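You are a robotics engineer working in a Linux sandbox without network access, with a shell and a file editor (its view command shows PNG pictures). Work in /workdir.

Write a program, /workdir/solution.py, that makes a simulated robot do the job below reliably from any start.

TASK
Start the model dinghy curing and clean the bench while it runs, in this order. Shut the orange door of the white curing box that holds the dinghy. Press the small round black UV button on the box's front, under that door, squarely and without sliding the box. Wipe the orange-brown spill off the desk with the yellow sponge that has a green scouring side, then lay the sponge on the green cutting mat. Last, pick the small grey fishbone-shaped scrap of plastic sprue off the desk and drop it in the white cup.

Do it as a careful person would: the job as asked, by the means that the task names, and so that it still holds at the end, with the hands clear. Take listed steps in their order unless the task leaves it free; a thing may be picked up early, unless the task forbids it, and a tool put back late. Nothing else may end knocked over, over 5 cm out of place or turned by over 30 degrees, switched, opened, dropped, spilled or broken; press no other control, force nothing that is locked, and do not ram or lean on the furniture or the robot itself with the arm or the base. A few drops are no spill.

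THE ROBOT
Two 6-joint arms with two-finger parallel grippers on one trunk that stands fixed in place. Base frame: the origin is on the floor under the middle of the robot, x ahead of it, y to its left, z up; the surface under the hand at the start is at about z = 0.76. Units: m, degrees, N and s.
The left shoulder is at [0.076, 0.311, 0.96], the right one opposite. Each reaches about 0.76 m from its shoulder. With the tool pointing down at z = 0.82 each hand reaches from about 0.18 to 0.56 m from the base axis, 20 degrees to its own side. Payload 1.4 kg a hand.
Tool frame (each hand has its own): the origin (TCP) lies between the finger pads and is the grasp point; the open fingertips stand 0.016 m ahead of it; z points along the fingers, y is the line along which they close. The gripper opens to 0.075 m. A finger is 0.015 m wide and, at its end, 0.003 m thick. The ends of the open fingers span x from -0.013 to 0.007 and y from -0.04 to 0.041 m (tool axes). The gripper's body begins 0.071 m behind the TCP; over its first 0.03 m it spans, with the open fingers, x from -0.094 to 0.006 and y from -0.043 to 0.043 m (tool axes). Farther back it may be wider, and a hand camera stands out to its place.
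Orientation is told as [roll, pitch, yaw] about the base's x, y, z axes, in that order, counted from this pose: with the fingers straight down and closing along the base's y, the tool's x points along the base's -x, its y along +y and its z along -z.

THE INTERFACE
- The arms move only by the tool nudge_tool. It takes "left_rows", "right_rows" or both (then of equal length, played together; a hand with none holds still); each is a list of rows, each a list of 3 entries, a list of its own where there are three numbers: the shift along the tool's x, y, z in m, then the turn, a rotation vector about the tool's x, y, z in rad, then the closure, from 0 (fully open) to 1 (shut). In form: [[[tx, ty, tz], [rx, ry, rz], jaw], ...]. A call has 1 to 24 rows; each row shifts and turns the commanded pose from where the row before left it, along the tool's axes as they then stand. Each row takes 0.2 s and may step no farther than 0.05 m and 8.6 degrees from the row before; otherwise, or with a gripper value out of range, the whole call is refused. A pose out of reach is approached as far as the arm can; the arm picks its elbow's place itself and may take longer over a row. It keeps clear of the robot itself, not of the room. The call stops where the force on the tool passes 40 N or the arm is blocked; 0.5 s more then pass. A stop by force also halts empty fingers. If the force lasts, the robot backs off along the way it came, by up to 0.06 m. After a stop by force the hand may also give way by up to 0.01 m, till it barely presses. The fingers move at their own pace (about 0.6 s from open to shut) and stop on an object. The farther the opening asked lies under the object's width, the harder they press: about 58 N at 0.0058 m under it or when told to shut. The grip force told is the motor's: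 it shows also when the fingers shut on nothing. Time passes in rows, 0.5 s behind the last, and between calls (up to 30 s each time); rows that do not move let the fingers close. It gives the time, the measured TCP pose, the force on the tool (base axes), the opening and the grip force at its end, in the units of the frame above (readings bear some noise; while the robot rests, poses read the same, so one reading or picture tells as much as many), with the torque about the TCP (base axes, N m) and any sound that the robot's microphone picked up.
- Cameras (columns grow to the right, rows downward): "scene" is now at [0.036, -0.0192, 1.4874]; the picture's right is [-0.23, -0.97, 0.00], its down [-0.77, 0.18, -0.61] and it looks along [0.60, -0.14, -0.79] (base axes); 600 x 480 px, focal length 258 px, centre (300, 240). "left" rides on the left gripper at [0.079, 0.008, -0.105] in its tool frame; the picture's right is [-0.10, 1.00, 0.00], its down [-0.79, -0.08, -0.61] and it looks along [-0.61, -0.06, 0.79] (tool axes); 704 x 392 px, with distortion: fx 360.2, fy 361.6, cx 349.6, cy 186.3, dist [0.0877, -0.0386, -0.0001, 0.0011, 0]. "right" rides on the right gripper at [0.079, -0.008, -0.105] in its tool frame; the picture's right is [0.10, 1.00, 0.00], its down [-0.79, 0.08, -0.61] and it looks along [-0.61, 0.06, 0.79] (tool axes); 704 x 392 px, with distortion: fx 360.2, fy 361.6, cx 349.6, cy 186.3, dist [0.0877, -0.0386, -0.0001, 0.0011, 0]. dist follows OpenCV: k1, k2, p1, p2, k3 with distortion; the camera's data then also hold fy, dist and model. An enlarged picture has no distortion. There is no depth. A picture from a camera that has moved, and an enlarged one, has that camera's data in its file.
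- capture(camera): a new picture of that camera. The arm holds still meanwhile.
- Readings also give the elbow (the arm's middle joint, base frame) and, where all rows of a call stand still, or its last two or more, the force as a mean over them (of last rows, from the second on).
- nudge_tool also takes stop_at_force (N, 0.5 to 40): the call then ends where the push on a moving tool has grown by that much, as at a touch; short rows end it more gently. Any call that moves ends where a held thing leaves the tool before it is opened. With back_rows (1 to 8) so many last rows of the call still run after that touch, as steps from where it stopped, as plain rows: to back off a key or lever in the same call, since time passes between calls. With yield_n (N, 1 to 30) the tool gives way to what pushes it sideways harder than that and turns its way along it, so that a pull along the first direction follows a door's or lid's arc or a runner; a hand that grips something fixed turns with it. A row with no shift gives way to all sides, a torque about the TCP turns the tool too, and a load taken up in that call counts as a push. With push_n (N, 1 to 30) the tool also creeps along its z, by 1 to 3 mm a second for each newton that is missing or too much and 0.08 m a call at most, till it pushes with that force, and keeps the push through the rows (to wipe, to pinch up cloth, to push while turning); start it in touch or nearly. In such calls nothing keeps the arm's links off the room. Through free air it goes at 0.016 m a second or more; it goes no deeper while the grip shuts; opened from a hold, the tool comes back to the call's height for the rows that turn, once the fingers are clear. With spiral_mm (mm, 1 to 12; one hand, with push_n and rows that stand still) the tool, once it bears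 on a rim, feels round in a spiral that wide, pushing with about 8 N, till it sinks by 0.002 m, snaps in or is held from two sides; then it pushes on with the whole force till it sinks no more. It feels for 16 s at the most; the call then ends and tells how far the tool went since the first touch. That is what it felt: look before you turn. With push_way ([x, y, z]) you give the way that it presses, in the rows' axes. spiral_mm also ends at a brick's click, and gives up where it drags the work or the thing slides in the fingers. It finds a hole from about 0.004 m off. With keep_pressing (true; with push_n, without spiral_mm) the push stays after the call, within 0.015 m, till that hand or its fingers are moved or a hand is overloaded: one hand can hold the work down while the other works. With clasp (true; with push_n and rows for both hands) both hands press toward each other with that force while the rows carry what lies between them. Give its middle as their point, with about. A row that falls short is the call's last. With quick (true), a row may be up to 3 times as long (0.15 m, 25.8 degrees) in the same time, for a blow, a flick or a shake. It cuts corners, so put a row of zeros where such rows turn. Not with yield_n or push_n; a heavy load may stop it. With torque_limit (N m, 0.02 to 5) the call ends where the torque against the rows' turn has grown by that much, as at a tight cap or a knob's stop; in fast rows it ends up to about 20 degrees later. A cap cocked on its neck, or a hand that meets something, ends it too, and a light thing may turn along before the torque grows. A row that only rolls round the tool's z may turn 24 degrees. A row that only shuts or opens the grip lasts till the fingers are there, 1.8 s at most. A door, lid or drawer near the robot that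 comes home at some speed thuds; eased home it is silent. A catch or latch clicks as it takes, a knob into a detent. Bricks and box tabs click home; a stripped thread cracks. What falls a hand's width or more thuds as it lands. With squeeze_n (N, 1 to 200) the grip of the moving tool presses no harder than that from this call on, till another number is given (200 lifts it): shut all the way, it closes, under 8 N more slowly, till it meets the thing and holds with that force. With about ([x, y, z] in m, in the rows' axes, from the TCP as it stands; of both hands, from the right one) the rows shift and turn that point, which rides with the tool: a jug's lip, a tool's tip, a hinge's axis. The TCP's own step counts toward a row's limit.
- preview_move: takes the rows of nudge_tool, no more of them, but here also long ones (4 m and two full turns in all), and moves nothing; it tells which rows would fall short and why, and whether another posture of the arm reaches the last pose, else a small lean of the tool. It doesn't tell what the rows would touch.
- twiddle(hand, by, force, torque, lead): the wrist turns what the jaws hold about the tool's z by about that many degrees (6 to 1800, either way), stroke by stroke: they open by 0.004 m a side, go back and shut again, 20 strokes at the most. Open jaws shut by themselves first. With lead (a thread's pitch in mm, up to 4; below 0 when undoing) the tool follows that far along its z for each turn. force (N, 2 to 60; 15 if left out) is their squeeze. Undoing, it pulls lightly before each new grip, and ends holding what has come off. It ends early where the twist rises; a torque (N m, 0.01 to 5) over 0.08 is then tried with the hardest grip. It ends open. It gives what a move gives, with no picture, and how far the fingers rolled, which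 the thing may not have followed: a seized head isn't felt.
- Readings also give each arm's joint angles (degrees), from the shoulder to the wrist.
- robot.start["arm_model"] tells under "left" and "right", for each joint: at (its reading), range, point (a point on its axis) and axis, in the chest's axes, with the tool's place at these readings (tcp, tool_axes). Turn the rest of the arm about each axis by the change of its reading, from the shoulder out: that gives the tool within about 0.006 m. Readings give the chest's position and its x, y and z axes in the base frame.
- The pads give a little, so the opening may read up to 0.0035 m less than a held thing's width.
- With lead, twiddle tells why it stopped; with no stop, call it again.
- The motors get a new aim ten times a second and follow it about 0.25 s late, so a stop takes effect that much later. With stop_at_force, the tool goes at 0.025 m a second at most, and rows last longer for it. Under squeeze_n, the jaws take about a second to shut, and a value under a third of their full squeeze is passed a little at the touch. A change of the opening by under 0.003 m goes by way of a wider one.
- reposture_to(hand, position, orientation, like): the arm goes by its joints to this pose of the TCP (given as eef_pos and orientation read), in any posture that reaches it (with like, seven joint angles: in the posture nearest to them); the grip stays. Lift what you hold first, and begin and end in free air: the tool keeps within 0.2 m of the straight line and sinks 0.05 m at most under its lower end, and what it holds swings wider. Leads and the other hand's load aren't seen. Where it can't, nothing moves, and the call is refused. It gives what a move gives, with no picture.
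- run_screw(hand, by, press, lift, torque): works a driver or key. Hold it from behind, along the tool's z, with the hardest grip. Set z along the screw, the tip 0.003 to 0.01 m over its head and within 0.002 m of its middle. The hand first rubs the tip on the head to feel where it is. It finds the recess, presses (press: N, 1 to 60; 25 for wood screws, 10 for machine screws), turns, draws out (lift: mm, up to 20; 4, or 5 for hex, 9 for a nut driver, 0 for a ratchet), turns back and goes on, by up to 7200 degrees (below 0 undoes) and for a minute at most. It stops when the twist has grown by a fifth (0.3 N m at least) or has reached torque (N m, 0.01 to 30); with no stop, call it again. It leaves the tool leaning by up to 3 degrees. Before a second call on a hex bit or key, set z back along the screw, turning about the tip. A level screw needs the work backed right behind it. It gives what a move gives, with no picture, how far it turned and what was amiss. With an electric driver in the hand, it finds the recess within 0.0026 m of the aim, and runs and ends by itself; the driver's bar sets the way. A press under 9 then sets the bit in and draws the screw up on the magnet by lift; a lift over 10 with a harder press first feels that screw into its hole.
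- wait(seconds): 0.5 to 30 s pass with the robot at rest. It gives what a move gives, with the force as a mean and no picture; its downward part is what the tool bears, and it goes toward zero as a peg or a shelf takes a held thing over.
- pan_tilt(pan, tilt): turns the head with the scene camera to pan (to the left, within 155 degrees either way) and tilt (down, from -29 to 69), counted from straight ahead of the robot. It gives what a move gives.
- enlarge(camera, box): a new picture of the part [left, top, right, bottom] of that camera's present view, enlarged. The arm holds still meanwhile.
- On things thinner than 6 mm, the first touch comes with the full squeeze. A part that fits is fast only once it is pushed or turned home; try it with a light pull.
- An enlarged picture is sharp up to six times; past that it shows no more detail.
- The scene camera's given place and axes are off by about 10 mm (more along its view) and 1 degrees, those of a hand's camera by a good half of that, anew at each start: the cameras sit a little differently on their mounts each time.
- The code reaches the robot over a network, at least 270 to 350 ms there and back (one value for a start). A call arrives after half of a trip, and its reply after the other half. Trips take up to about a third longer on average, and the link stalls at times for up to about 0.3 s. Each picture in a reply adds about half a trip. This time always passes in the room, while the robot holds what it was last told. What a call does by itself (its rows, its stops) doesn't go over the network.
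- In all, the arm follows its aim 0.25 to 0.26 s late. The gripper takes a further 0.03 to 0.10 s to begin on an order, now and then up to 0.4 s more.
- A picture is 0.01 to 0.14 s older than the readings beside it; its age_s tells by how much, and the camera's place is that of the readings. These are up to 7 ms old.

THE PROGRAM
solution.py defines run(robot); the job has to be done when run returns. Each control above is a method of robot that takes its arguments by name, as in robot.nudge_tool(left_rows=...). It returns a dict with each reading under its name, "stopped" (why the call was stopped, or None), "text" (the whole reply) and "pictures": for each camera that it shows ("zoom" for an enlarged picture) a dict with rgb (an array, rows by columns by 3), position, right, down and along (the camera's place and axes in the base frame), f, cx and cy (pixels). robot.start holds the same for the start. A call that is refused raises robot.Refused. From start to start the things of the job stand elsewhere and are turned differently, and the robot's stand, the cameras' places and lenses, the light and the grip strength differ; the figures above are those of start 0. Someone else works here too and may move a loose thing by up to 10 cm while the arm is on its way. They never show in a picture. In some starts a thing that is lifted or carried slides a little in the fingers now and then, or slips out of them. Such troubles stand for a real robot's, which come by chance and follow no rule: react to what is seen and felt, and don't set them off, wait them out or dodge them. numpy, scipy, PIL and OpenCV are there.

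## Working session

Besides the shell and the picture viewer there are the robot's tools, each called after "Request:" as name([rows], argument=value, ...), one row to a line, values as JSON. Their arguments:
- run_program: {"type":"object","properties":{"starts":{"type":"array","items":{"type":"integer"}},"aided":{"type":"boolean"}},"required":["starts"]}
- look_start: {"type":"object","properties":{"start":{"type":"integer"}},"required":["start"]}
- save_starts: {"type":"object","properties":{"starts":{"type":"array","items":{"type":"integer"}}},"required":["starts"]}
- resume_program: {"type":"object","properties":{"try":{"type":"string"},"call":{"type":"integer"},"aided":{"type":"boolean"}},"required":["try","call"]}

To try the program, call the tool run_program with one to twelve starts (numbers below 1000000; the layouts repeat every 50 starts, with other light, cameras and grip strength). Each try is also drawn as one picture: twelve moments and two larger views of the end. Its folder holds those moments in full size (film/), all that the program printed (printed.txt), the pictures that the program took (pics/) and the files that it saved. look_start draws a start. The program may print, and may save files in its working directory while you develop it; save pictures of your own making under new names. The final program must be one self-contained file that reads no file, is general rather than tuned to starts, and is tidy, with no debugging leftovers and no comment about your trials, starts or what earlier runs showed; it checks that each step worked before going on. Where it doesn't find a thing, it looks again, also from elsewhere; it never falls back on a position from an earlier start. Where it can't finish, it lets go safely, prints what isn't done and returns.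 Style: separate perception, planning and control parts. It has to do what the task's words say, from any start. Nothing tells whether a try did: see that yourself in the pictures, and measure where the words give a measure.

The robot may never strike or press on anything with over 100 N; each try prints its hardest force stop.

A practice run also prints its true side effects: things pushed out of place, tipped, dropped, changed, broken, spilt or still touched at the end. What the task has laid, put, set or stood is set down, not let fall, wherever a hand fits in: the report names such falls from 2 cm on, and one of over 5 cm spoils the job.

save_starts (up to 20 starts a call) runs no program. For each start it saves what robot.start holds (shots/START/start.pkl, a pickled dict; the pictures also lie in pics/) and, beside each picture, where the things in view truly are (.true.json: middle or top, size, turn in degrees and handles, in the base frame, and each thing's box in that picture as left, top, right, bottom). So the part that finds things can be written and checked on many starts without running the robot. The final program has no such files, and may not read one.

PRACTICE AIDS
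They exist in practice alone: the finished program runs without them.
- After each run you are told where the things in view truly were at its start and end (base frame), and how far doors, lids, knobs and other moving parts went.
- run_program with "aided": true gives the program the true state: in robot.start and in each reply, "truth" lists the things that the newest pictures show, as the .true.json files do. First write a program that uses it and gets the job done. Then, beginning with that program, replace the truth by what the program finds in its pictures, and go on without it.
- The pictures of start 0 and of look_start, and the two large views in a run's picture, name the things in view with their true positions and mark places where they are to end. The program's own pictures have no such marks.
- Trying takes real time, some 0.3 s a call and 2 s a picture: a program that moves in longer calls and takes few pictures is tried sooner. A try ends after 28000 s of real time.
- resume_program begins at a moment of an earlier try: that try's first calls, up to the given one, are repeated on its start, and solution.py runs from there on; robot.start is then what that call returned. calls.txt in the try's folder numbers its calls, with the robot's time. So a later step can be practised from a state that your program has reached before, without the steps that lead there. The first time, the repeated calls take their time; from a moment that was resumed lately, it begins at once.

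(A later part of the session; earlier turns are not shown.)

```bash
cd /workdir && sed -n 241,480p src/b_percep.py
```

```text
    points = spots(around, reach, 0.0015)
    level = view.sample(cool, points + 0.002 * UP)
    wood = (np.abs(view.green) < 0.2) & (view.light > (-1.5 if near else -0.6))
    bare = cv2.blur(view.sample(wood, points), (21, 21)) > 0.7
    stands_out = np.where(bare, cv2.blur(level, (3, 3)) - cv2.blur(level, (13, 13)), -1.0)
    points = points.reshape(-1, 3)[np.argsort(-stands_out.ravel())[:1200]]
    pose, value = best_place(view, score, turned_places(points, np.arange(-90, 90, 5)), 0.001, 2.0, near)
    return pose if value > 0.05 else None


def cup_probes(elevation):
    """The cup as seen along +x from above: its outline and its rim, each as points with outward normals."""
    sight = np.array([np.cos(elevation), 0.0, -np.sin(elevation)])

    def arc(radius, height, first, last, count):
        out = np.array([direction(angle) for angle in np.linspace(first, last, count)])
        normals = np.cross(sight, np.cross(UP, out))
        return np.stack([radius * out + height * UP, normals / np.linalg.norm(normals, axis=1, keepdims=True)])

    walls = [arc(CUP_FOOT_RADIUS + part * (CUP_RADIUS - CUP_FOOT_RADIUS), part * CUP_HEIGHT, -90, 90, 2)
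             for part in np.linspace(0.05, 0.85, 7)]
    outline = [arc(CUP_RADIUS, CUP_HEIGHT, -75, 75, 9), arc(CUP_FOOT_RADIUS, 0.0, 120, 240, 5), *walls]
    return np.concatenate(outline, 1), arc(CUP_RADIUS - 0.0007, CUP_HEIGHT, 0, 345, 24)


def find_cup(view, around, reach):
    """The cup from well above: an even grey shape whose rim is a bright ring."""
    eye = view.pose[:3, 3]
    grey = ramp(view.green, -0.06, 0.03) * ramp(view.green + view.blue, 0.34, 0.24) * ramp(view.light, -1.4, -1.0)
    tone = np.where(view.green + view.blue < 0.3, view.green, -0.1)
    points = spots(around, reach, 0.002)
    points = points[cv2.blur(view.sample(grey, points + 0.045 * UP), (11, 11)) > 0.6]
    if not len(points):
        return None
    sight = np.median(points, axis=0) + 0.04 * UP - eye
    (edge, outward), (rim, rim_outward) = cup_probes(np.arctan2(-sight[2], np.hypot(*sight[:2])))
    body = np.array([(0.0, y, z) for y in (-0.018, 0.0, 0.018) for z in (0.012, 0.03, 0.048)])

    def score(places):
        places = facing_away(places, eye)
        shade = np.abs(contrast(view, view.light, edge - 0.001 * outward, edge + 0.001 * outward, places))
        tint = contrast(view, tone, edge - 0.002 * outward, edge + 0.002 * outward, places)
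        shine = contrast(view, view.light, rim, rim - 0.002 * rim_outward, places)
        parts = [np.clip(part, -1, 1).mean(1) for part in (shade / 0.15, tint / 0.07, shine / 0.12)]
        return np.mean(parts, axis=0) * view.sample(grey, placed(body, places)).mean(1)

    pose, value = best_place(view, score, turned_places(points, [0.0]), 0.0015, 0.0)
    return pose if value > 0.5 else None


def edge_field(view):
    """For each pixel: cosine and sine of twice the direction of its edge's slope, and how distinct that edge is."""
    slopes = np.array([cv2.Sobel(image, -1, 1, 0) + 1j * cv2.Sobel(image, -1, 0, 1)
                       for image in (view.light, 1.5 * view.green)]) / 8
    squares, energy = (slopes ** 2).sum(0), (np.abs(slopes) ** 2).sum(0)
    edges = cv2.GaussianBlur(np.dstack([squares.real, squares.imag, energy]), (0, 0), 0.8)
    return cv2.GaussianBlur(edges / (edges[..., 2:] + 0.02 ** 2), (0, 0), 0.7)


def trace_cup(view, around, reach):
    """The cup from near by, before any background: edges must run along both sides, the rim and the foot."""
    def on_wall(angles, heights):
        return np.array([(CUP_FOOT_RADIUS + height * (CUP_RADIUS - CUP_FOOT_RADIUS)) * direction(angle)
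                         + height * CUP_HEIGHT * UP for height in heights for angle in angles])

    sides = [on_wall([angle], np.linspace(0.05, 0.95, 9)) for angle in (90, -90)]
    arcs = [on_wall(middle + np.linspace(-half, half, 9), [height])
            for middle, half, height in ((0, 80, 1.0), (180, 80, 1.0), (180, 70, 0.0))]
    lines, front = np.vstack(sides + arcs), on_wall((155, 180, 205), (0.2, 0.4, 0.6))
    edges = edge_field(view)

    def score(places):
        places = facing_away(places, view.pose[:3, 3])
        pixels = view.project(placed(lines, places)).reshape(len(places), 5, 9, 2)
        across = np.exp(2j * np.angle(np.diff(pixels, axis=2) @ [1j, -1]))
        seen = pick(edges, ((pixels[:, :, 1:] + pixels[:, :, :-1]) / 2).reshape(len(places), -1, 2))
        seen = seen.reshape(len(places), 5, 8, 3)
        support = (seen[..., 0] * across.real + seen[..., 1] * across.imag).mean(2)
        roughness = view.sample(edges[..., 2], placed(front, places)).mean(1)
        surprise = ((places[:, :3] - around) ** 2).sum(1) / 0.03 ** 2
        return (support @ [0.12, 0.12, 0.11, 0.12, 0.15] + 0.38 * support[:, :4].min(1)
                - 0.2 * roughness - 0.1 * surprise)

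    points = spots(around, reach, 0.002).reshape(-1, 1, 3) + np.arange(-0.012, 0.019, 0.002)[:, None] * UP
    pose, value = best_place(view, score, turned_places(points.reshape(-1, 3), [0.0]), 0.001, 0.0, True, rivals=6)
    return pose if value > 0.36 else None


def sprue_is_in_cup(view, cup):
    """Whether a thin shape that is bluer than the cup shows in its mouth. The bright rim is left out."""
    mouth = cup[:3, 3] + CUP_HEIGHT * UP
    toward_eye = (view.pose[:3, 3] - mouth) * [1, 1, 0]
    points = spots(mouth, CUP_RADIUS + 0.005, 0.0005) + (mouth[2] - DESK_Z) * UP
    inside = np.linalg.norm(points - mouth - 0.002 * toward_eye / np.linalg.norm(toward_eye), axis=-1) < 0.0245
    light = view.sample(view.light, points)
    inside &= cv2.dilate(light, np.ones((5, 5))) < np.median(light[inside]) + 0.3
    cool = cv2.GaussianBlur(view.sample(view.green + view.blue, points), (0, 0), 1.0)
    cool = np.where(inside, cool, np.maximum(cool, np.median(cool[inside])))
    thin = cv2.morphologyEx(cool, cv2.MORPH_TOPHAT, cv2.getStructuringElement(cv2.MORPH_ELLIPSE, (15, 15)))
    return np.percentile(thin[inside], 99.0) > 0.045


def button_probes(radius):
    return np.array([BUTTON + [0.0, radius * x, radius * y] for x, y, _ in map(direction, np.arange(0, 360, 15))])


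def darkness(view, inside, outside, places):
    return np.clip(contrast(view, -view.light, inside, outside, places) / 0.6, -1.0, 1.0).mean(1)


def find_box(view, around, reach):
    """The curing box, by its white roof with the dark gap under it, its display and its button."""
    white = ramp(view.green, 0.0, 0.04) * ramp(view.green, 0.26, 0.2) * ramp(view.light, -0.3, -0.1)
    roof = grid([0.01, 0.04], np.linspace(-0.085, 0.085, 5), [BOX_SIZE[2]]).reshape(-1, 3)
    eaves = grid([0.0], np.linspace(-0.085, 0.085, 12), [BOX_SIZE[2] - 0.005]).reshape(-1, 3)

    def button(margin):
        return button_probes(BUTTON_RADIUS + margin)[::2] + [0.002, 0.0, 0.0]

    def display(margin):
        return DISPLAY + rectangle_probes(DISPLAY_HALF, margin)[:, [2, 0, 1]]

    def score(places):
        total = 0.0
        for margin in (0.001, 0.003):
            total += (darkness(view, button(-margin), button(margin), places)
                      + darkness(view, display(-margin), display(margin), places)
                      + darkness(view, eaves - margin * UP, eaves + margin * UP, places)) / 6
        return total * view.sample(white, placed(roof, places)).mean(1)

    points = spots(around, reach, 0.003)
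    points = points[cv2.blur(view.sample(white, points + [0.025, 0.0, BOX_SIZE[2]]), (41, 9)) > 0.7]
    pose, value = best_place(view, score, turned_places(points, np.arange(-12, 13, 4)), 0.002, 2.0)
    return pose if value > 0.25 else None


def find_door_angle(view, box):
    """How far the orange door stands open, by its free edge and its upper and lower edges."""
    orange = ramp(view.green, -0.2, -0.45)
    half = np.array([DOOR_WIDTH, BOX_SIZE[2] - DOOR_BOTTOM]) / 2
    angles = np.arange(-3.0, 112.0, 0.25)
    hinge = apply(box, HINGE)
    places = np.c_[np.tile(hinge, (len(angles), 1)), yaw_of(box) - angles]
    scores = 0.0
    for margin in (0.002, 0.005, 0.012):
        inside, outside = (rectangle_probes(half, sign * margin)[:, [2, 0, 1]] + [0, -half[0], DOOR_BOTTOM + half[1]]
                           for sign in (-1, 1))
        scores += contrast(view, orange, inside, outside, places).mean(1) / 3
    return angles[np.argmax(scores)] if scores.max() > 0.25 else None


def find_fingertips(views):
    """Pixels of the two open fingertips: the tops of the shapes that stay dark in all the views."""
    brightest = np.max([view.light + 0.8 * np.clip(np.abs(view.green - 0.1) - 0.1, 0.0, 1.0) for view in views], 0)
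    tips, first_row = [], 90
    for left, right in ((190, 340), (370, 520)):
        window = np.exp(brightest[first_row:230, left:right])
        level = (np.percentile(window[70:], 10) + np.percentile(window[:40], 30)) / 2
        finger = largest_patch(cv2.morphologyEx((window < level).astype(np.uint8), cv2.MORPH_OPEN, np.ones((3, 3))))
        end = np.argmax(finger.any(1)) + 6
        columns = np.nonzero(finger[:end])[1]
        tips.append((left + columns.mean(), first_row + end - 0.5 - len(columns) / 8.0))
    return np.array(tips)


def calibrate_mount(views, mount, opening):
    """The hand camera's true pose on the tool, from where it sees the fingertips; None if they don't fit."""
    tips = np.array([[0.0055, side * (opening / 2 + 0.002), 0.0148] for side in (-1, 1)])
    rays = views[0].rays(find_fingertips(views)) @ mount[:3, :3].T
    rays /= np.linalg.norm(rays, axis=1, keepdims=True)
    across = np.eye(3) - rays[:, :, None] * rays[:, None]
    place = np.linalg.lstsq(across.reshape(-1, 3), (across @ tips[..., None]).ravel(), rcond=None)[0]
    error = np.linalg.norm(across @ (tips - place)[..., None])
    if error > 0.002 or np.linalg.norm(place - mount[:3, 3]) > 0.03:
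        return None
    return rigid(mount[:3, :3], place)


def calibrate_arm(side, sights, mount, mat):
    """The arm's true kinematics, from sights of the mat: pairs of joint angles and outline rays."""
    def misfit(unknowns):
        arm = Arm(side, unknowns[:6], unknowns[6:])
        return np.concatenate([mat_misfit(rays, arm.pose(joints) @ mount, mat) for joints, rays in sights])

    unknowns, error = fit(misfit, np.array([1.0, 0.7, 0.7, 3.0, 3.0, 3.0, 0.012, 0.012, 0.012]))
    return Arm(side, unknowns[:6], unknowns[6:]) if error < 0.002 else None


def find_button(view, box):
    """The box's pose as it appears from near by: by the dark button, and then by the white ring on it."""
    def dark(places):
        return darkness(view, button_probes(0.005), button_probes(0.012), places)

    def ring(places):
        on, inside, outside = (view.sample(view.light, placed(button_probes(RING_RADIUS + grown), places))
                               for grown in (0.0, -0.001, 0.001))
        return np.clip((on - (inside + outside) / 2) / 0.6, -0.5, 1.0).mean(1)

    def across(pose, reach, step):
        offsets = np.arange(-reach, reach + step / 2, step)
        return apply(pose, grid([0.0], offsets, offsets).reshape(-1, 3))

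    places = across(box, 0.04, 0.001)
    scores = dark(turned_places(places, [yaw_of(box)]))
    rough = rigid(box[:3, :3], places[np.argmax(scores)])
    sight = apply(rough, BUTTON) - view.pose[:3, 3]
    points = across(rough, 0.005, 0.0005) + np.linspace(-0.2, 0.2, 11)[:, None, None] * sight
    pose, value = best_place(view, ring, turned_places(points.reshape(-1, 3), [yaw_of(box)]), 0.0006, 0.0, near=True)
    return pose if scores.max() > 0.6 and value > 0.3 else None


def read_display(view, box):
    """The pattern on the box's display, scaled so that the product of two like ones sums to 1."""
    steps = np.linspace(-0.85, 0.85, 40)
    pattern = view.sample(view.light, apply(box, DISPLAY + grid([0.0], *np.outer(DISPLAY_HALF, steps))[0]))
    pattern = cv2.GaussianBlur(pattern, (0, 0), 1.0) - pattern.mean()
    return pattern / np.linalg.norm(pattern)


def is_wet(view, points):
    """Where on a grid of points the desk is brown with spill."""
    brown = (view.green > -0.45) & (view.green < 0.3 * view.blue + 0.12) & (view.light > -0.8)
    return view.sample(-view.blue * brown, points) > 0.2


def find_spill(view, around, reach):
    """Points on and closely round the largest brown patch of the desk."""
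    points = spots(around, reach, SPILL_GRID)
    patch = largest_patch(cv2.morphologyEx(is_wet(view, points).astype(np.uint8), cv2.MORPH_OPEN, np.ones((5, 5))))
    if patch.sum() * SPILL_GRID ** 2 < 0.001:
        return None
    return points[cv2.dilate(patch.astype(np.uint8), np.ones((7, 7))) > 0]
```

```bash
cd /workdir && sed -n 1,270p src/c_plan.py
```

```text
# =============================================================================
# Planning
# =============================================================================

FINGER_SPHERES = 6


def hand_spheres(opening):
    """(x, y, z, radius) in the tool frame; the first FINGER_SPHERES are the fingers' ends."""
    finger = [(0.003, 0.002, 0.012, 0.004), (-0.002, 0.003, 0.0, 0.007), (-0.006, 0.005, -0.015, 0.010),
              (-0.010, 0.010, -0.032, 0.014), (-0.016, 0.014, -0.052, 0.018),
              (-0.045, 0.014, -0.066, 0.016), (-0.078, 0.014, -0.068, 0.016)]
    fingers = [(x, side * (opening / 2 + y), z, radius) for x, y, z, radius in finger for side in (-1, 1)]
    plate = [(x, y, -0.084, 0.017) for x in (-0.081, -0.044, -0.007) for y in (-0.031, 0.0, 0.031)]
    barrel = [(-0.044, 0.0, z, 0.034) for z in (-0.115, -0.145, -0.175, -0.205)]
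    camera = [(0.005, 0.0, -0.12, 0.012), (0.03, 0.0, -0.118, 0.012), (0.055, 0.0, -0.116, 0.012),
              (0.087, 0.0, -0.115, 0.024)]
    return fingers + plate + barrel + camera


def arm_spheres(arm, joints, opening, load=()):
    """Centres (posture, sphere, 3) and radii of spheres that cover hand, load and forearm."""
    tool, elbow, pitch_motor, yaw_motor = arm.links(np.nan_to_num(joints))
    hand = np.array(hand_spheres(opening) + list(load))
    centres = np.einsum("nij,sj->nsi", tool[:, :3, :3], hand[:, :3]) + tool[:, None, :3, 3]
    forearm = [elbow + part * (pitch_motor - elbow) for part in np.linspace(0.0, 1.0, 5)]
    return np.concatenate([centres, np.stack(forearm + [yaw_motor], 1)], 1), np.r_[hand[:, 3], [0.045] * 5, 0.04]


@dataclass
class Solid:
    """An obstacle: a cuboid between two corners of a frame, or an upright cylinder within them."""
    name: str
    frame: np.ndarray
    low: tuple
    high: tuple
    round: bool = False

    def distance(self, points):
        low, high = np.array(self.low), np.array(self.high)
        local = (points - self.frame[:3, 3]) @ self.frame[:3, :3] - (low + high) / 2
        beyond = np.abs(local) - (high - low) / 2
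        if self.round:
            beyond[..., 0] = beyond[..., 1] = np.hypot(local[..., 0], local[..., 1]) - high[0]
            beyond = beyond[..., 1:]
        return np.linalg.norm(np.maximum(beyond, 0), axis=-1) + np.minimum(beyond.max(-1), 0)


@dataclass
class Bench:
    """What is known of the things on the desk."""
    mat: np.ndarray = None
    box: np.ndarray = None
    door_angle: float = 0.0
    cup: np.ndarray = None
    sponge: np.ndarray = None
    sprue: np.ndarray = None
    spill: np.ndarray = field(default_factory=lambda: np.zeros((0, 3)))
    tried_grasps: list = field(default_factory=list)

    def staleness(self, grasps):
        """A cost for each grasp that grows with the number of tries that ones like it have had."""
        cost = np.zeros(np.shape(grasps)[:-2])
        for tried in self.tried_grasps:
            difference = np.abs(grasps - tried)
            cost += 0.008 * ((difference[..., :3, 3].max(-1) < 0.015) & (difference.max((-2, -1)) < 0.22))
        return cost

    def is_over_desk(self, points):
        """Within the stretch of desk between the near side of the mat and the front and left side of the box."""
        return ((points[..., 0] > self.mat[0, 3] - MAT_SIZE[0] / 2 - 0.03) & (points[..., 0] < self.box[0, 3])
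                & (points[..., 1] < self.box[1, 3] + BOX_SIZE[1] / 2))

    def solids(self, without=()):
        solids = [Solid("desk", on_desk(0, 0), (-1, -2, -1), (2, 2, 0))]
        if self.box is not None:
            door, (depth, width, height) = door_pose(self.box, self.door_angle), BOX_SIZE
            solids += [Solid("box", self.box, (0, -width / 2, 0), (depth, width / 2, height)),
                       Solid("back row", self.box, (0.06, -2, 0), (1, 0, 0.12)),
                       Solid("door", door, (-0.003, -DOOR_WIDTH, DOOR_BOTTOM), (0.003, 0, height)),
                       Solid("handle", door, (-0.034, -0.186, 0.08), (0, -0.172, 0.16))]
        if self.cup is not None:
            solids.append(cup_solid(self.cup))
        if self.sponge is not None:
            solids.append(Solid("sponge", self.sponge, SPONGE_SIZE * [-0.5, -0.5, 0], SPONGE_SIZE * [0.5, 0.5, 1]))
        return [solid for solid in solids if solid.name not in without]


def cup_solid(cup):
    return Solid("cup", cup, (-CUP_RADIUS, -CUP_RADIUS, 0), (CUP_RADIUS, CUP_RADIUS, CUP_HEIGHT), round=True)


def clearance(arm, joints, solids, opening, load=(), touching=()):
    """Least gap to the solids for each posture. The fingers' ends may meet those named in touching.

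    The robot guards its own stand by the joints as read, so that gap is taken without the calibration.
    """
    stand = Solid("stand", np.eye(4), (-1, -STAND_CORNER[1], 0), STAND_CORNER)
    as_read, radii = arm_spheres(Arm(arm.side), joints, opening, load)
    least = (stand.distance(as_read) - radii).min(1)
    centres = arm_spheres(arm, joints, opening, load)[0]
    for solid in solids:
        gaps = solid.distance(centres) - radii
        least = np.minimum(least, gaps[:, FINGER_SPHERES if solid.name in touching else 0:].min(1))
    return np.where(arm.slack(joints) > 1.0, least, -1.0)


def joint_line(start, end, step=3.0):
    count = max(int(np.ceil(np.abs(end - start).max() / step)), 1)
    return start + np.arange(1, count + 1)[:, None] / count * (end - start)


def plan_transit(arm, start, goal, solids, opening, load=(), wanted=0.035):
    """Joint path to a goal pose through free air, by way of poses above, behind or beside its ends if need be."""
    def detours(joints):
        pose = arm.pose(joints)
        back = -direction(arm.heading_to(pose[:3, 3]))
        shifts = [rise * UP + retreat * back for rise in (0.0, 0.05, 0.1, 0.16) for retreat in (0.0, 0.07, 0.15)]
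        shifts += [rise * UP + 0.1 * (back + side * np.cross(UP, back)) for rise in (0.03, 0.12) for side in (-1, 1)]
        found = arm.joints(shifted(pose, np.array(shifts[1:])))
        return [joints] + list(found[arm.slack(found) > 2.0])

    end = arm.joints(goal)
    if arm.slack(end)[0] < 1.0:
        raise Trouble("a pose is out of reach")
    at_ends = clearance(arm, np.array([start, end]), solids, opening, load)
    best, best_lack = None, np.inf
    routes = [np.array([start, first, last, end]) for first in detours(start) for last in detours(end)]
    for route in sorted(routes, key=lambda stops: np.abs(np.diff(stops, axis=0)).sum()):
        path = np.vstack([joint_line(a, b) for a, b in zip(route, route[1:]) if np.abs(a - b).max() > 1e-6]
                         or [end])
        tips = arm.pose(path)[:, :3, 3]
        needed = np.minimum.reduce([np.full(len(path), wanted),
                                    at_ends[0] + 0.2 * np.linalg.norm(tips - arm.pose(start)[:3, 3], axis=1),
                                    at_ends[1] + 0.2 * np.linalg.norm(tips - goal[:3, 3], axis=1)])
        lack = (needed - clearance(arm, path, solids, opening, load)).max()
        if lack < best_lack:
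            best, best_lack = path, lack
        if lack < 0.003:
            break
    if best_lack > 0.02:
        raise Trouble("no free way for the arm")
    return best


def rest_pose(arm):
    """Beside the robot, out of the head camera's view of the work."""
    return arm.pose(np.array([55.0 * arm.side, -2.0, 98.0, 72.0, 0.0, 0.0]))


def overview_pose(arm, middle, turn):
    """High over the desk, with middle just beyond the fingertips in the hand camera's picture."""
    poses = tool_pose(middle, arm.heading_to(middle) + turn, [5.0, 12.0, 19.0, 26.0], tool_point=(-0.155, 0.0, 0.29))
    return poses[np.argmax(np.minimum(arm.slack(arm.joints(poses)), 8.0))]


def room(arm, ways, solids, opening, load=(), touching=()):
    """For each way (a row of poses), the least room to spare: gap to the solids, or reach in hand."""
    joints = arm.joints(ways.reshape(-1, 4, 4))
    spare = np.minimum(clearance(arm, joints, solids, opening, load, touching), 0.002 * arm.slack(joints))
    return spare.reshape(ways.shape[:-2]).min(-1)


def drawn_back(pose, distance, aside=0.0):
    """The pose moved back along its fingers, and aside toward its camera."""
    return pose @ rigid(np.eye(3), [aside, 0.0, -distance])


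def approach(grasp):
    """Poses to look from, first from farther and then from near by, and the grasp itself."""
    return np.stack([drawn_back(grasp, 0.07, 0.015), drawn_back(grasp, 0.04, 0.004), grasp], -3)


def plan_withdrawal(arm, tool, solids, opening):
    """A pose back and up from the tool's, as far as reach and room allow."""
    ends = [shifted(drawn_back(tool, back), rise * UP)
            for back, rise in ((0.06, 0.02), (0.05, 0.0), (0.02, 0.04), (0.0, 0.05), (0.02, 0.0))]
    spare = [room(arm, between(tool, end, 0.012), solids, opening) for end in ends]
    return ends[np.argmax(np.minimum(spare, max(spare) - 0.002))]


def options(*axes):
    return grid(*axes).reshape(-1, len(axes)).T


def hidden_part(arm, joints, load, eye, points):
    """For each posture, the share of the points that the arm hides from the eye."""
    centres, radii = arm_spheres(arm, joints, FULL_OPENING, load)
    sights = (points - eye) / np.linalg.norm(points - eye, axis=1, keepdims=True)
    squared_miss = ((centres - eye) ** 2).sum(-1, keepdims=True) - ((centres - eye) @ sights.T) ** 2
    return (squared_miss < (radii[:, None] + 0.01) ** 2).any(1).mean(1)


def plan_step_aside(arm, bench, tool, load, eye, points):
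    """A pose near the tool's, as high and still over the desk, that lets the eye see the points."""
    here = tool[:3, 3]
    xs, ys, turns = options(np.arange(-0.18, 0.19, 0.03), np.arange(-0.27, 0.28, 0.03), [0.0, -40.0, 40.0])
    poses = rigid(rotation("z", turns[:, None]) @ tool[:3, :3], here + np.c_[xs, ys, 0 * xs])
    solids = bench.solids(without=("desk", "sponge"))
    usable = bench.is_over_desk(poses[:, :3, 3]) & (room(arm, poses[:, None], solids, 0.06, load) > 0.012)
    cost = hidden_part(arm, arm.joints(poses), load, eye, points) + 0.2 * np.hypot(xs, ys) + 1e-4 * np.abs(turns)
    return poses[np.argmin(np.where(usable, cost, np.inf))] if usable.any() else tool


# ---- Door and button ----------------------------------------------------------

DOOR_SHUT, DOOR_WIDE = 2.0, 92.0
PRESS_ROLLS = (90.0, -90.0)


def door_push_pose(box, angle):
    """Shut fingertips on the outer face of the door, between hinge and handle."""
    point = apply(door_pose(box, angle), [-0.004, -0.13, 0.14])
    return tool_pose(point, yaw_of(box) - 10.0 - 0.3 * angle, 55.0, tool_point=FINGERTIP)


def door_pull_pose(box, angle):
    """Shut fingertips hooked over the door's top edge, on its inner face."""
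    point = apply(door_pose(box, angle), [0.02, -0.165, BOX_SIZE[2] - 0.026])
    return tool_pose(point, yaw_of(box) - 20.0, 40.0, tool_point=FINGERTIP)


def door_way(pose_at, box, start, end):
    count = int(np.ceil(abs(start - end) / 4.0)) + 1
    return np.array([pose_at(box, angle) for angle in np.linspace(start, end, max(count, 2))])


def press_pose(box, roll, gap, rise=0.0, aside=0.0):
    """Shut fingertips that far in front of the button, the fingers as level as the desk allows."""
    pose = tool_pose(apply(box, BUTTON + [-gap, 0.0, rise]), yaw_of(box), 72.0, roll, tool_point=FINGERTIP)
    return drawn_back(pose, 0.0, aside)


def button_views(box, roll):
    """Poses to look at the button from, with the fingers well beside it in the picture."""
    return [press_pose(box, roll, 0.046, 0.012, aside) for aside in (-0.02, -0.04, 0.0)]


def press_way(box, roll):
    """Poses to start from, to look from twice, and at the touch."""
    return np.array([press_pose(box, roll, 0.065, 0.025, -0.015), button_views(box, roll)[0],
                     press_pose(box, roll, 0.026), press_pose(box, roll, 0.0)])


def plan_press(arm, bench):
    """The roll of the hand that leaves most room for the press."""
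    solids = bench.solids(without=("box", "door", "handle", "desk"))
    return max(PRESS_ROLLS, key=lambda roll: min(room(arm, press_way(bench.box, roll), solids, 0.0), 0.02))


# ---- The cup ------------------------------------------------------------------

CUP_GRIP_HEIGHT, CUP_LIFT = 0.047, 0.008


def cup_gap(centres, radii, places):
    """Gap between spheres and a cup at each of the places."""
    distances = cup_solid(np.eye(4)).distance(centres.reshape(-1, 3) - places[:, None])
    return (distances.reshape(len(places), -1, len(radii)) - radii).min((1, 2))


def cup_gap_to_start(arm, bench, places):
    """Room that a cup at each of the places leaves for shutting the door and pressing the button."""
    edge = np.array([apply(door_pose(bench.box, angle), [0.0, -reach, DOOR_BOTTOM])
                     for angle in np.arange(0.0, bench.door_angle + 3.0, 3.0)
                     for reach in np.linspace(0.02, DOOR_WIDTH, 10)])
    presses = [cup_gap(*arm_spheres(arm, arm.joints(press_way(bench.box, roll)), 0.0), places) for roll in PRESS_ROLLS]
    return np.minimum(cup_gap(edge, np.array([0.003]), places), np.max(presses, axis=0))
```

```bash
cd /workdir && sed -n 271,520p src/c_plan.py
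```

```text
def flat_gap(bench, points):
    """Distance along the desk from points to the flat things: mat, sprue and spill."""
    mat = Solid("mat", bench.mat, MAT_SIZE * [-0.5, -0.5, 0], MAT_SIZE * [0.5, 0.5, 1])
    gaps = [mat.distance(points)]
    if bench.sprue is not None:
        gaps.append(np.linalg.norm(points - bench.sprue[:3, 3], axis=-1) - SPRUE_LENGTH / 2)
    if len(bench.spill):
        gaps.append(np.linalg.norm(points[..., None, :] - bench.spill[::4], axis=-1).min(-1))
    return np.min(gaps, axis=0)


def free_cup_places(bench):
    """Places on bare desk between the robot, the mat and the box where the cup may stand for a while."""
    places = spots(bench.cup[:3, 3], 0.24, 0.015).reshape(-1, 3)
    inside = bench.is_over_desk(places + [-0.04, 0.04, 0.0]) & bench.is_over_desk(places)
    inside &= flat_gap(bench, places) > CUP_RADIUS + 0.005
    gaps = [solid.distance(places + 0.03 * UP) for solid in bench.solids(without=("desk", "cup"))]
    return places[inside & (np.min(gaps, axis=0) > CUP_RADIUS + 0.03)]


def cup_places_that_allow(plan, arms, bench):
    """A few free places for the cup, near its present one, with which the plan succeeds."""
    places = free_cup_places(bench)
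    found = []
    for _ in range(16):
        if len(found) == 3 or not len(places):
            break
        place = places[np.argmin(np.abs(np.linalg.norm(places - bench.cup[:3, 3], axis=1) - 0.07))]
        places = places[np.linalg.norm(places - place, axis=1) > 0.05]
        if plan(arms, replace(bench, cup=on_desk(*place[:2]))) is not None:
            found.append(place)
    return np.array(found)


def track_costs(bench, places):
    """What speaks against carrying the cup low and straight to each place: distance, and things in the way."""
    start = bench.cup[:3, 3]
    tracks = start + np.linspace(0.0, 1.0, 13)[:, None] * (places - start)[:, None]
    gaps = np.min([solid.distance(tracks + height * UP) for height in (0.02, 0.06)
                   for solid in bench.solids(without=("desk", "cup"))], axis=0) - CUP_RADIUS
    from_ends = np.linalg.norm(tracks[:, :, None] - tracks[:, None, [0, -1]], axis=-1)
    needed = np.minimum(0.012, (gaps[:, None, [0, -1]] - 0.001 + 0.15 * from_ends).min(-1))
    over_flat = np.clip(CUP_FOOT_RADIUS - flat_gap(bench, tracks), 0.0, 0.005)
    return 0.04 * np.linalg.norm(places - start, axis=1) + (2 * np.maximum(needed - gaps, 0.0) + over_flat).max(1)


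def carried(pose, pivot, shift, turn):
    """The pose after what it holds has been shifted, and turned about the upright through pivot."""
    return on_desk(*(pivot + shift)[:2], turn) @ np.linalg.inv(on_desk(*pivot[:2])) @ pose


def plan_cup_move(arms, bench, places, turns, place_costs):
    """The arm, the grasp, and the place and turn for the cup, chosen from those given; the first turn is preferred."""
    if not len(places):
        raise DeadEnd("there is no free place for the cup")
    start, solids, costs = bench.cup[:3, 3], bench.solids(without=("cup",)), track_costs(bench, places) + place_costs
    headings, tilts = options(np.arange(0.0, 360.0, 10.0), [0.0, 12.0, 24.0, 34.0, 43.0, 50.0, 55.0])
    grasps = tool_pose(start + CUP_GRIP_HEIGHT * UP, headings, tilts)
    best, best_merit = None, -0.025
    for arm in arms:
        picking = np.minimum(room(arm, approach(grasps), solids, FULL_OPENING), 0.018)
        drawback = 5e-5 * tilts + bench.staleness(grasps) + 0.003 * (arm is not arms[0])
        chosen = np.argsort(drawback - picking)[:30]
        for index, turn in itertools.product(np.argsort(costs), turns):
            cost = drawback[chosen] + costs[index] + 5e-5 * abs(turn - turns[0])
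            if (picking[chosen] - cost).max() <= best_merit:
                continue
            stages = [carried(grasps[chosen], start, part * (places[index] - start), part * turn)
                      for part in (0.25, 0.5, 0.75, 1.0)]
            ways = np.concatenate([np.stack(stages[:-1], 1), approach(stages[-1])], 1)
            spare = np.minimum(picking[chosen], room(arm, ways, solids, FULL_OPENING))
            merit = np.where(spare > 0.002, spare - cost, -np.inf)
            if merit.max() > best_merit:
                best, best_merit = (arm, grasps[chosen[np.argmax(merit)]], places[index], turn), merit.max()
    if best is None:
        raise DeadEnd("there is no room to move the cup")
    return best


# ---- The sponge ---------------------------------------------------------------

SPONGE_GRIP_HEIGHT, SPONGE_LIFT = 0.026, 0.022


def sponge_load(held):
    return [(*apply(held, [x, y, 0.018]), 0.02) for x in (-0.03, 0.0, 0.03) for y in (-0.015, 0.015)]


def wipe_strokes(spill, yaw):
    """Sponge poses, to and fro broadside, that pass over all of the spill."""
    frame = on_desk(0.0, 0.0, yaw)
    local = apply(np.linalg.inv(frame), spill)[:, :2]
    low, high = local.min(0), local.max(0)
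    middle = (low + high) / 2
    spread = np.maximum((high - low) / 2 + [-0.017, 0.003], [0.01, 0.033])
    corners = [(-1, -1), (-1, 1), (1, 1), (1, -1), (0, -1), (0, 1)]
    return np.array([frame @ on_desk(*(middle + corner * spread), z=0.0) for corner in corners])


def plan_wipe(arm, bench, held):
    """The strokes that leave most room to the arm and to the things nearby, and that room."""
    strokes = np.array([wipe_strokes(bench.spill, yaw) for yaw in np.arange(0.0, 360.0, 15.0)])
    tools = strokes @ np.linalg.inv(held)
    solids = bench.solids(without=("sponge", "desk"))
    spare = room(arm, np.concatenate([tools, shifted(tools[:, ::5], 0.04 * UP)], 1), solids, 0.06, sponge_load(held))
    merit = np.minimum(spare, 0.025)
    if bench.sprue is not None:
        local = np.abs((np.linalg.inv(strokes) @ bench.sprue)[..., :2, 3]) - SPONGE_SIZE[:2] / 2
        merit += 0.2 * np.minimum(np.linalg.norm(np.maximum(local, 0.0), axis=-1).min(1), 0.045)
    best = np.argmax(merit - 1e-5 * np.abs(np.nan_to_num(arm.joints(tools[:, 0])[:, 5])))
    return strokes[best], spare[best]


def plan_laying(arm, bench, held):
    """The sponge's pose well inside the mat that leaves the arm most room, and that room.

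    If the arm can't get there, it is a pose beside the mat, from where the other arm can take over.
    """
    xs, ys, yaws = options([-0.04, 0.0, 0.04], [-0.08, -0.04, 0.0, 0.04, 0.08, 0.2], np.arange(0.0, 360.0, 20.0))
    poses = bench.mat @ rigid(rotation("z", yaws[:, None]), np.c_[xs, ys, 0 * xs + MAT_SIZE[2]])
    tools = poses @ np.linalg.inv(held)
    ways = np.stack([tools, shifted(tools, 0.04 * UP), drawn_back(tools, 0.06)], 1)
    spare = room(arm, ways, bench.solids(without=("sponge", "desk")), FULL_OPENING, sponge_load(held))
    spare = np.minimum(spare, np.where(ys > MAT_SIZE[1] / 2, 0.006, 0.02))
    if bench.sprue is not None:
        spare[np.linalg.norm((poses - bench.sprue)[:, :2, 3], axis=1) < 0.09] = -1.0
    cost = 0.05 * np.minimum(np.hypot(xs, ys), 0.09) + 1e-5 * np.abs(np.nan_to_num(arm.joints(tools)[:, 5]))
    best = np.argmax(spare - cost)
    return poses[best], spare[best]


def plan_low_carry(arm, bench, held, start, end):
    """Tool poses that take the sponge level from start to end, as low and direct as there is room for."""
    solids, pivot, shift = bench.solids(without=("sponge", "desk")), start[:3, 3], end[:3, 3] - start[:3, 3]
    turn = (yaw_of(end) - yaw_of(start) + 180.0) % 360.0 - 180.0
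    parts = np.linspace(0.0, 1.0, 17)
    bulges = np.sin(np.pi * parts)[:, None] * np.cross(UP, shift) / max(np.linalg.norm(shift), 1e-6)
    best, best_merit = None, -np.inf
    for height, bulge, whole_turn in itertools.product((SPONGE_LIFT, 0.045, 0.08), np.linspace(-0.12, 0.12, 7),
                                                       (turn, turn - 360.0 * np.sign(turn))):
        way = np.array([shifted(carried(start, pivot, part * shift + bulge * aside, part * whole_turn), height * UP)
                        for part, aside in zip(parts, bulges)]) @ np.linalg.inv(held)
        spare = room(arm, way, solids, 0.06, sponge_load(held))
        merit = min(spare, 0.015) - 0.08 * height - 0.02 * abs(bulge) - 1e-6 * abs(whole_turn)
        if spare > 0.0 and merit > best_merit:
            best, best_merit = way, merit
    if best is None:
        raise Trouble("there is no way to carry the sponge")
    return best


def plan_sponge_grasp(arms, bench):
    """An arm and a grasp across the sponge with which it can also wipe and reach the mat; None if there is none."""
    best, best_merit = None, -np.inf
    for arm, end, tilt in itertools.product(arms, (0.0, 180.0), (0, 10, -10, 20, -20, 28, -28, 36, 45)):
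        grasp = bench.sponge @ tool_pose(SPONGE_GRIP_HEIGHT * UP, end, tilt)
        held = np.linalg.inv(grasp) @ bench.sponge
        spare = room(arm, approach(grasp), bench.solids(without=("sponge",)), FULL_OPENING, touching=("desk",))
        if spare > 0.002:
            spare = min(spare, plan_laying(arm, bench, held)[1], 0.016)
        if spare > 0.002 and len(bench.spill):
            spare = min(spare, plan_wipe(arm, bench, held)[1])
        merit = spare - 1e-4 * abs(tilt) - 0.002 * (arm is not arms[0]) - bench.staleness(grasp)
        if spare > 0.005 and merit > best_merit:
            best, best_merit = (arm, grasp), merit
    return best


# ---- The sprue ----------------------------------------------------------------

SPRUE_OPENING = 0.044


def sprue_load(held):
    return [(*apply(held, [x, 0.0, 0.002]), 0.013) for x in (-RIB_SPACING, 0.0, RIB_SPACING)]


def drop_ways(cup, held, headings, tilts):
    """Tool poses that slide the held sprue end first into the cup's mouth."""
    mouth = cup[:3, 3] + CUP_HEIGHT * UP
    low_end = np.sign(held[0, 0])
    poses = [tool_pose(mouth + rise * UP, headings, tilts, tool_point=apply(held, [low_end * along, 0.0, 0.002]))
             for rise, along in ((0.04, 0.02), (0.012, 0.02), (0.0, 0.002))]
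    return np.stack(poses, -3)


def plan_drop(arm, bench, held):
    """The way into the cup, with the sprue hanging as steeply as there is room for, and that room."""
    headings, tilts = options(arm.heading_to(bench.cup[:3, 3]) + np.arange(-60.0, 61.0, 10.0),
                              np.arange(35.0, 81.0, 5.0))
    ways = drop_ways(bench.cup, held, headings, tilts)
    steepness = np.degrees(np.arcsin(np.abs((ways[:, 0] @ held)[:, 2, 0])))
    spare = room(arm, ways, bench.solids(without=("cup",)), SPRUE_OPENING)
    spare = np.where(steepness > 44.0, np.minimum(spare, 0.02), -1.0)
    best = np.argmax(spare + 4e-4 * np.minimum(steepness, 62.0) - 2e-5 * np.abs(headings - np.median(headings)))
    return ways[best], spare[best]


def plan_cup_view(arm, bench, held, drop, side):
    """Near the drop pose and turned much like it, with the cup beside the sprue in the hand camera's picture."""
    heading = np.degrees(np.arctan2(drop[1, 2], drop[0, 2]))
    poses = np.concatenate([tool_pose(bench.cup[:3, 3] + CUP_HEIGHT / 2 * UP, heading, [45.0, 38.0, 30.0, 52.0],
                                      tool_point=(-0.016, side * aside, 0.1)) for aside in (0.055, -0.055, 0.0)])
    spare = room(arm, poses[:, None], bench.solids(), SPRUE_OPENING, sprue_load(held))
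    return poses[np.argmax(np.minimum(spare, 0.016))]


def plan_look_into_cup(arm, bench):
    """As steep a view of the cup's mouth as there is room for; None if there is none."""
    mouth = bench.cup[:3, 3] + CUP_HEIGHT * UP
    turns, tilts, rolls = options([0.0, -30.0, 30.0], np.arange(-10.0, 51.0, 5.0), [0.0, -50.0, 50.0, -100.0, 100.0])
    poses = tool_pose(mouth, arm.heading_to(mouth) + turns, tilts, rolls, tool_point=(0.0, 0.0, 0.1))
    usable = room(arm, poses[:, None], bench.solids(), FULL_OPENING) > 0.016
    camera_heights = (poses @ [*HAND_CAMERA, 1.0])[:, 2]
    return poses[np.argmax(np.where(usable, camera_heights, 0.0))] if usable.any() else None


def plan_sprue_grasp(arms, bench):
    """An arm that also reaches the cup, and a grasp on the tips of an end rib; None if there is none."""
    best, best_merit = None, -np.inf
    for arm, end, tilt in itertools.product(arms, (0.0, 180.0), (0.0, 8.0, -8.0, 16.0, -16.0, 24.0)):
        grasp = bench.sprue @ on_desk(0.0, 0.0, end, z=0.0) @ tool_pose(RIB_SPACING * direction(0.0), 0.0, tilt,
                                                                        tool_point=PAD_END)
        spare = min(room(arm, approach(grasp), bench.solids(), SPRUE_OPENING, touching=("desk",)), 0.012)
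        if spare > 0.002:
            spare = min(spare, plan_drop(arm, bench, np.linalg.inv(grasp) @ bench.sprue)[1])
        merit = spare - 3e-4 * abs(tilt) - 0.002 * (arm is not arms[0]) - bench.staleness(grasp)
        if spare > 0.002 and merit > best_merit:
            best, best_merit = (arm, grasp), merit
    return best


def plan_sprue_drag(arms, bench):
    """An arm, a pose with its fingertips on the sprue, and a shift toward the robot that keeps clear of the cup."""
    place = bench.sprue[:3, 3]
    headings, tilts = options(np.arange(0.0, 360.0, 15.0), [10.0, 20.0, 30.0, 38.0])
    touches = tool_pose(place, headings, tilts, tool_point=FINGERTIP)
    best, best_merit = None, -np.inf
    for arm, veer in itertools.product(arms, (0.0, -35.0, 35.0)):
        shift = -0.08 * direction(arm.heading_to(place) + veer)
        track = place + np.outer([0.5, 1.0], shift)
        if bench.is_over_desk(track).all() and cup_solid(bench.cup).distance(track).min() > SPRUE_LENGTH / 2:
            ways = np.concatenate([approach(shifted(touches, part * shift)) for part in (0.0, 0.5, 1.0)], 1)
            spare = np.minimum(room(arm, ways, bench.solids(), SPRUE_OPENING, touching=("desk",)), 0.014)
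            merit = np.where(spare > 0.002, spare - 5e-5 * (tilts + abs(veer)) - bench.staleness(touches), -np.inf)
            if merit.max() > best_merit:
                best, best_merit = (arm, touches[np.argmax(merit)], shift), merit.max()
    if best is None:
        raise DeadEnd("the sprue is out of reach")
    return best
```

```bash
cd /workdir && cat src/d_ctrl.py
```

```text
# =============================================================================
# Control
# =============================================================================

class Head:
    """Aims the head camera and takes its pictures."""

    def __init__(self, robot):
        self.robot, self.correction, self.frame, self.direction = robot, np.eye(4), None, None

    @property
    def eye(self):
        return self.frame.pose[:3, 3]

    def _view(self, reply, key):
        picture = reply["pictures"][key]
        return View(picture, camera_pose(picture) @ self.correction)

    def turn(self, pan, tilt):
        if self.direction != (pan, tilt):
            self.robot.pan_tilt(pan=pan, tilt=tilt)
            self.frame, self.direction = self._view(self.robot.capture(camera="scene"), "scene"), (pan, tilt)

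    def correct(self, correction):
        self.correction = self.correction @ correction
        self.frame = self.frame.seen_from(self.frame.pose @ correction)

    def close_up(self, point, radius):
        """An enlarged picture that shows about that far to both sides of the point."""
        size = np.array(self.frame.rgb.shape[1::-1])
        depth = (point - self.eye) @ self.frame.pose[:3, 2]
        half = np.array([5, 4]) * np.clip(round(self.frame.focal[0] * radius / depth / 5), 10, 40)
        middle = np.clip(self.frame.project(point), half, size - half).astype(int)
        box = np.r_[middle - half, middle + half].tolist()
        return self._view(self.robot.enlarge(camera="scene", box=box), "zoom")


class Hand:
    """Moves one arm. Poses given to it and told by it are true ones, as far as it is calibrated.

    It keeps two postures: the aim, where the arm is meant to be, and the command, which the robot was
    given. They differ by a trim that makes up for the soft joints.
    """

    MAX_ROWS = 24

    def __init__(self, robot, name):
        self.robot, self.name = robot, name
        self.nominal = self.arm = Arm(1 if name == "left" else -1)
        self.reply, self.jaw, self.sounds = robot.start, 0.0, ""
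        self.mount = self.told_mount = None
        self.aim = self.command = self.joints
        self.command_is_known = True
        self.taken_at, self.load = None, ()

    @property
    def read_pose(self):
        return rigid(rotation("xyz", self.reply[self.name + "_orientation"]) @ TOOL_DOWN,
                     self.reply[self.name + "_eef_pos"])

    @property
    def joints(self):
        return self.nominal.joints(self.read_pose)

    @property
    def pose(self):
        return self.arm.pose(self.joints)

    @property
    def goal(self):
        return self.arm.pose(self.aim)

    @property
    def shortfall(self):
        return np.linalg.norm(self.pose[:3, 3] - self.goal[:3, 3])

    @property
    def opening(self):
        return self.reply[self.name + "_finger_gap"]

    @property
    def force(self):
        return np.array(self.reply[self.name + "_force"])

    @property
    def is_shut(self):
        return self.opening < 0.012

    def still_holds(self):
        """Whether some of what the fingers took is between them, once they have come to rest."""
        before = np.inf
        while self.taken_at is not None and before - self.opening > 0.002:
            before, self.reply = self.opening, self.robot.wait(seconds=1.5)
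        return self.taken_at is not None and self.opening > 0.0015

    def look(self):
        picture = self.robot.capture(camera=self.name)["pictures"][self.name]
        if self.mount is None:
            self.mount = self.told_mount = np.linalg.inv(self.read_pose) @ camera_pose(picture)
        return View(picture, self.pose @ self.mount)

    def _send(self, rows, **options):
        self.reply = self.robot.nudge_tool(**{self.name + "_rows": rows}, **options)
        self.sounds = " ".join(line for line in self.reply["text"].splitlines() if line.startswith("heard"))
        if self.reply["stopped"] or "out of reach" in self.reply["text"]:
            self.aim = self.command = self.joints
            self.command_is_known = False
            raise Trouble("the %s arm was stopped: %s" % (self.name, self.reply["stopped"] or "out of reach"))

    def _command(self, path):
        """Command joint postures, one row each."""
        path = np.clip(path, Arm.LOW + 0.5, Arm.HIGH - 0.5)
        poses = self.nominal.pose(np.vstack([self.command, path]))
        poses = np.concatenate([poses[:1]] + [between(a, b, 0.048, 8.4) for a, b in zip(poses, poses[1:])])
        steps = np.linalg.inv(poses[:-1]) @ poses[1:]
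        turns = Rotation.from_matrix(steps[:, :3, :3]).as_rotvec()
        rows = [[shift.tolist(), turn.tolist(), self.jaw] for shift, turn in zip(steps[:, :3, 3], turns)]
        for first in range(0, len(rows), self.MAX_ROWS):
            self._send(rows[first:first + self.MAX_ROWS])
        self.command = path[-1]

    def follow(self, path, keep_trim=False):
        """Run along joint postures. The trim is kept or faded out."""
        if self.arm.slack(path).min() < -3.0:
            raise Trouble("a pose is out of reach")
        fade = np.ones(len(path)) if keep_trim else np.linspace(1, 0, len(path) + 1)[1:]
        self._command(path + fade[:, None] * (self.command - self.aim))
        self.aim = path[-1]
        if self.taken_at is not None and self.is_shut:
            raise Trouble("the %s hand has lost what it held" % self.name)

    def line(self, *poses, step=0.02, keep_trim=False):
        """Go straight from pose to pose, by step a row."""
        corners = [self.goal, *poses]
        way = np.concatenate([between(a, b, step, 6.0) for a, b in zip(corners, corners[1:])])
        self.follow(self.arm.joints(way), keep_trim)

    def travel(self, pose, solids):
        """Go to a pose through free air."""
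        opening = max(self.opening, FULL_OPENING * (1 - self.jaw))
        path = plan_transit(self.arm, self.aim, pose, solids, opening, self.load)
        self.follow(np.vstack([path[1:-1:2], path[-1]]))

    def _trim_toward(self, aim):
        """Take a short step, with most of the present error added to the trim."""
        trim = self.command - self.aim + 0.75 * (self.aim - self.joints)
        self._command(aim + np.clip(trim, -4.0, 4.0)[None])
        self.aim = aim

    def settle(self, tolerance=0.003, tries=2):
        """Trim the command until the soft joints have brought the tool to its goal."""
        for _ in range(tries):
            if self.shortfall > tolerance:
                self._trim_toward(self.aim)

    def creep_toward(self, grasp, distances):
        """Go to these distances behind a grasp, trimming at each, so that the fingers keep to their line."""
        path = self.arm.joints(np.array([drawn_back(grasp, distance) for distance in distances]))
        if self.arm.slack(path).min() < -3.0:
            raise Trouble("a pose is out of reach")
        for aim in path:
            self._trim_toward(aim)

    def touch_desk(self, grasp):
        """Set the fingertips on the desk, then ease off so that they don't skid when they shut."""
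        self.line(shifted(grasp, 0.008 * UP), step=0.008)
        self.settle()
        self.line(shifted(grasp, -0.006 * UP), step=0.004, keep_trim=True)
        self.line(shifted(grasp, (self.pose[2, 3] - grasp[2, 3] - 0.002) * UP), keep_trim=True)

    def press_till_click(self, start, way, reach):
        """Creep from start along a direction until a key clicks, or something resists that is no key."""
        pushes = []
        for depth in np.arange(0.0, reach, 0.0012):
            self.line(shifted(start, depth * way), keep_trim=True)
            pushes.append(-self.force @ way)
            if "click" in self.sounds:
                return self._press_home(way, np.median(pushes) + 4.0)
            if len(pushes) > 3 and pushes[-1] > np.median(pushes) + 5.0:
                return

    def _press_home(self, way, most_push):
        """Take a key a little beyond its click, but no harder than that."""
        at_click = self.pose[:3, 3]
        for _ in range(3):
            self.line(shifted(self.goal, 0.0006 * way), keep_trim=True)
            if (self.pose[:3, 3] - at_click) @ way > 0.0005 or -self.force @ way > most_push:
                return

    def renew_command(self):
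        """After a stop the robot's command is only roughly known: give the aim as an absolute pose."""
        if self.command_is_known:
            return
        pose = self.nominal.pose(self.aim)
        angles = Rotation.from_matrix(pose[:3, :3] @ TOOL_DOWN).as_euler("xyz", degrees=True)
        try:
            self.reply = self.robot.reposture_to(hand=self.name, position=pose[:3, 3].tolist(),
                                                 orientation=angles.tolist(),
                                                 like=self.reply[self.name + "_joint angles"])
        except self.robot.Refused:
            return
        self.command, self.command_is_known = self.aim, True

    def open_to(self, opening):
        self.jaw, self.taken_at, self.load = float(np.clip(1 - opening / FULL_OPENING, 0, 1)), None, ()
        self._send([[[0, 0, 0], [0, 0, 0], self.jaw]] * 2)

    def shut(self, force):
        self.jaw = 1.0
        self._send([[[0, 0, 0], [0, 0, 0], self.jaw]] * 4, squeeze_n=force)

    def grip(self, name, force, narrowest, widest):
        """Shut the fingers with that force on a thing whose width lies between the two."""
        self.shut(force)
        self.taken_at = self.pose
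        if not narrowest < self.opening < widest:
            raise Trouble("the %s was missed" % name)
```

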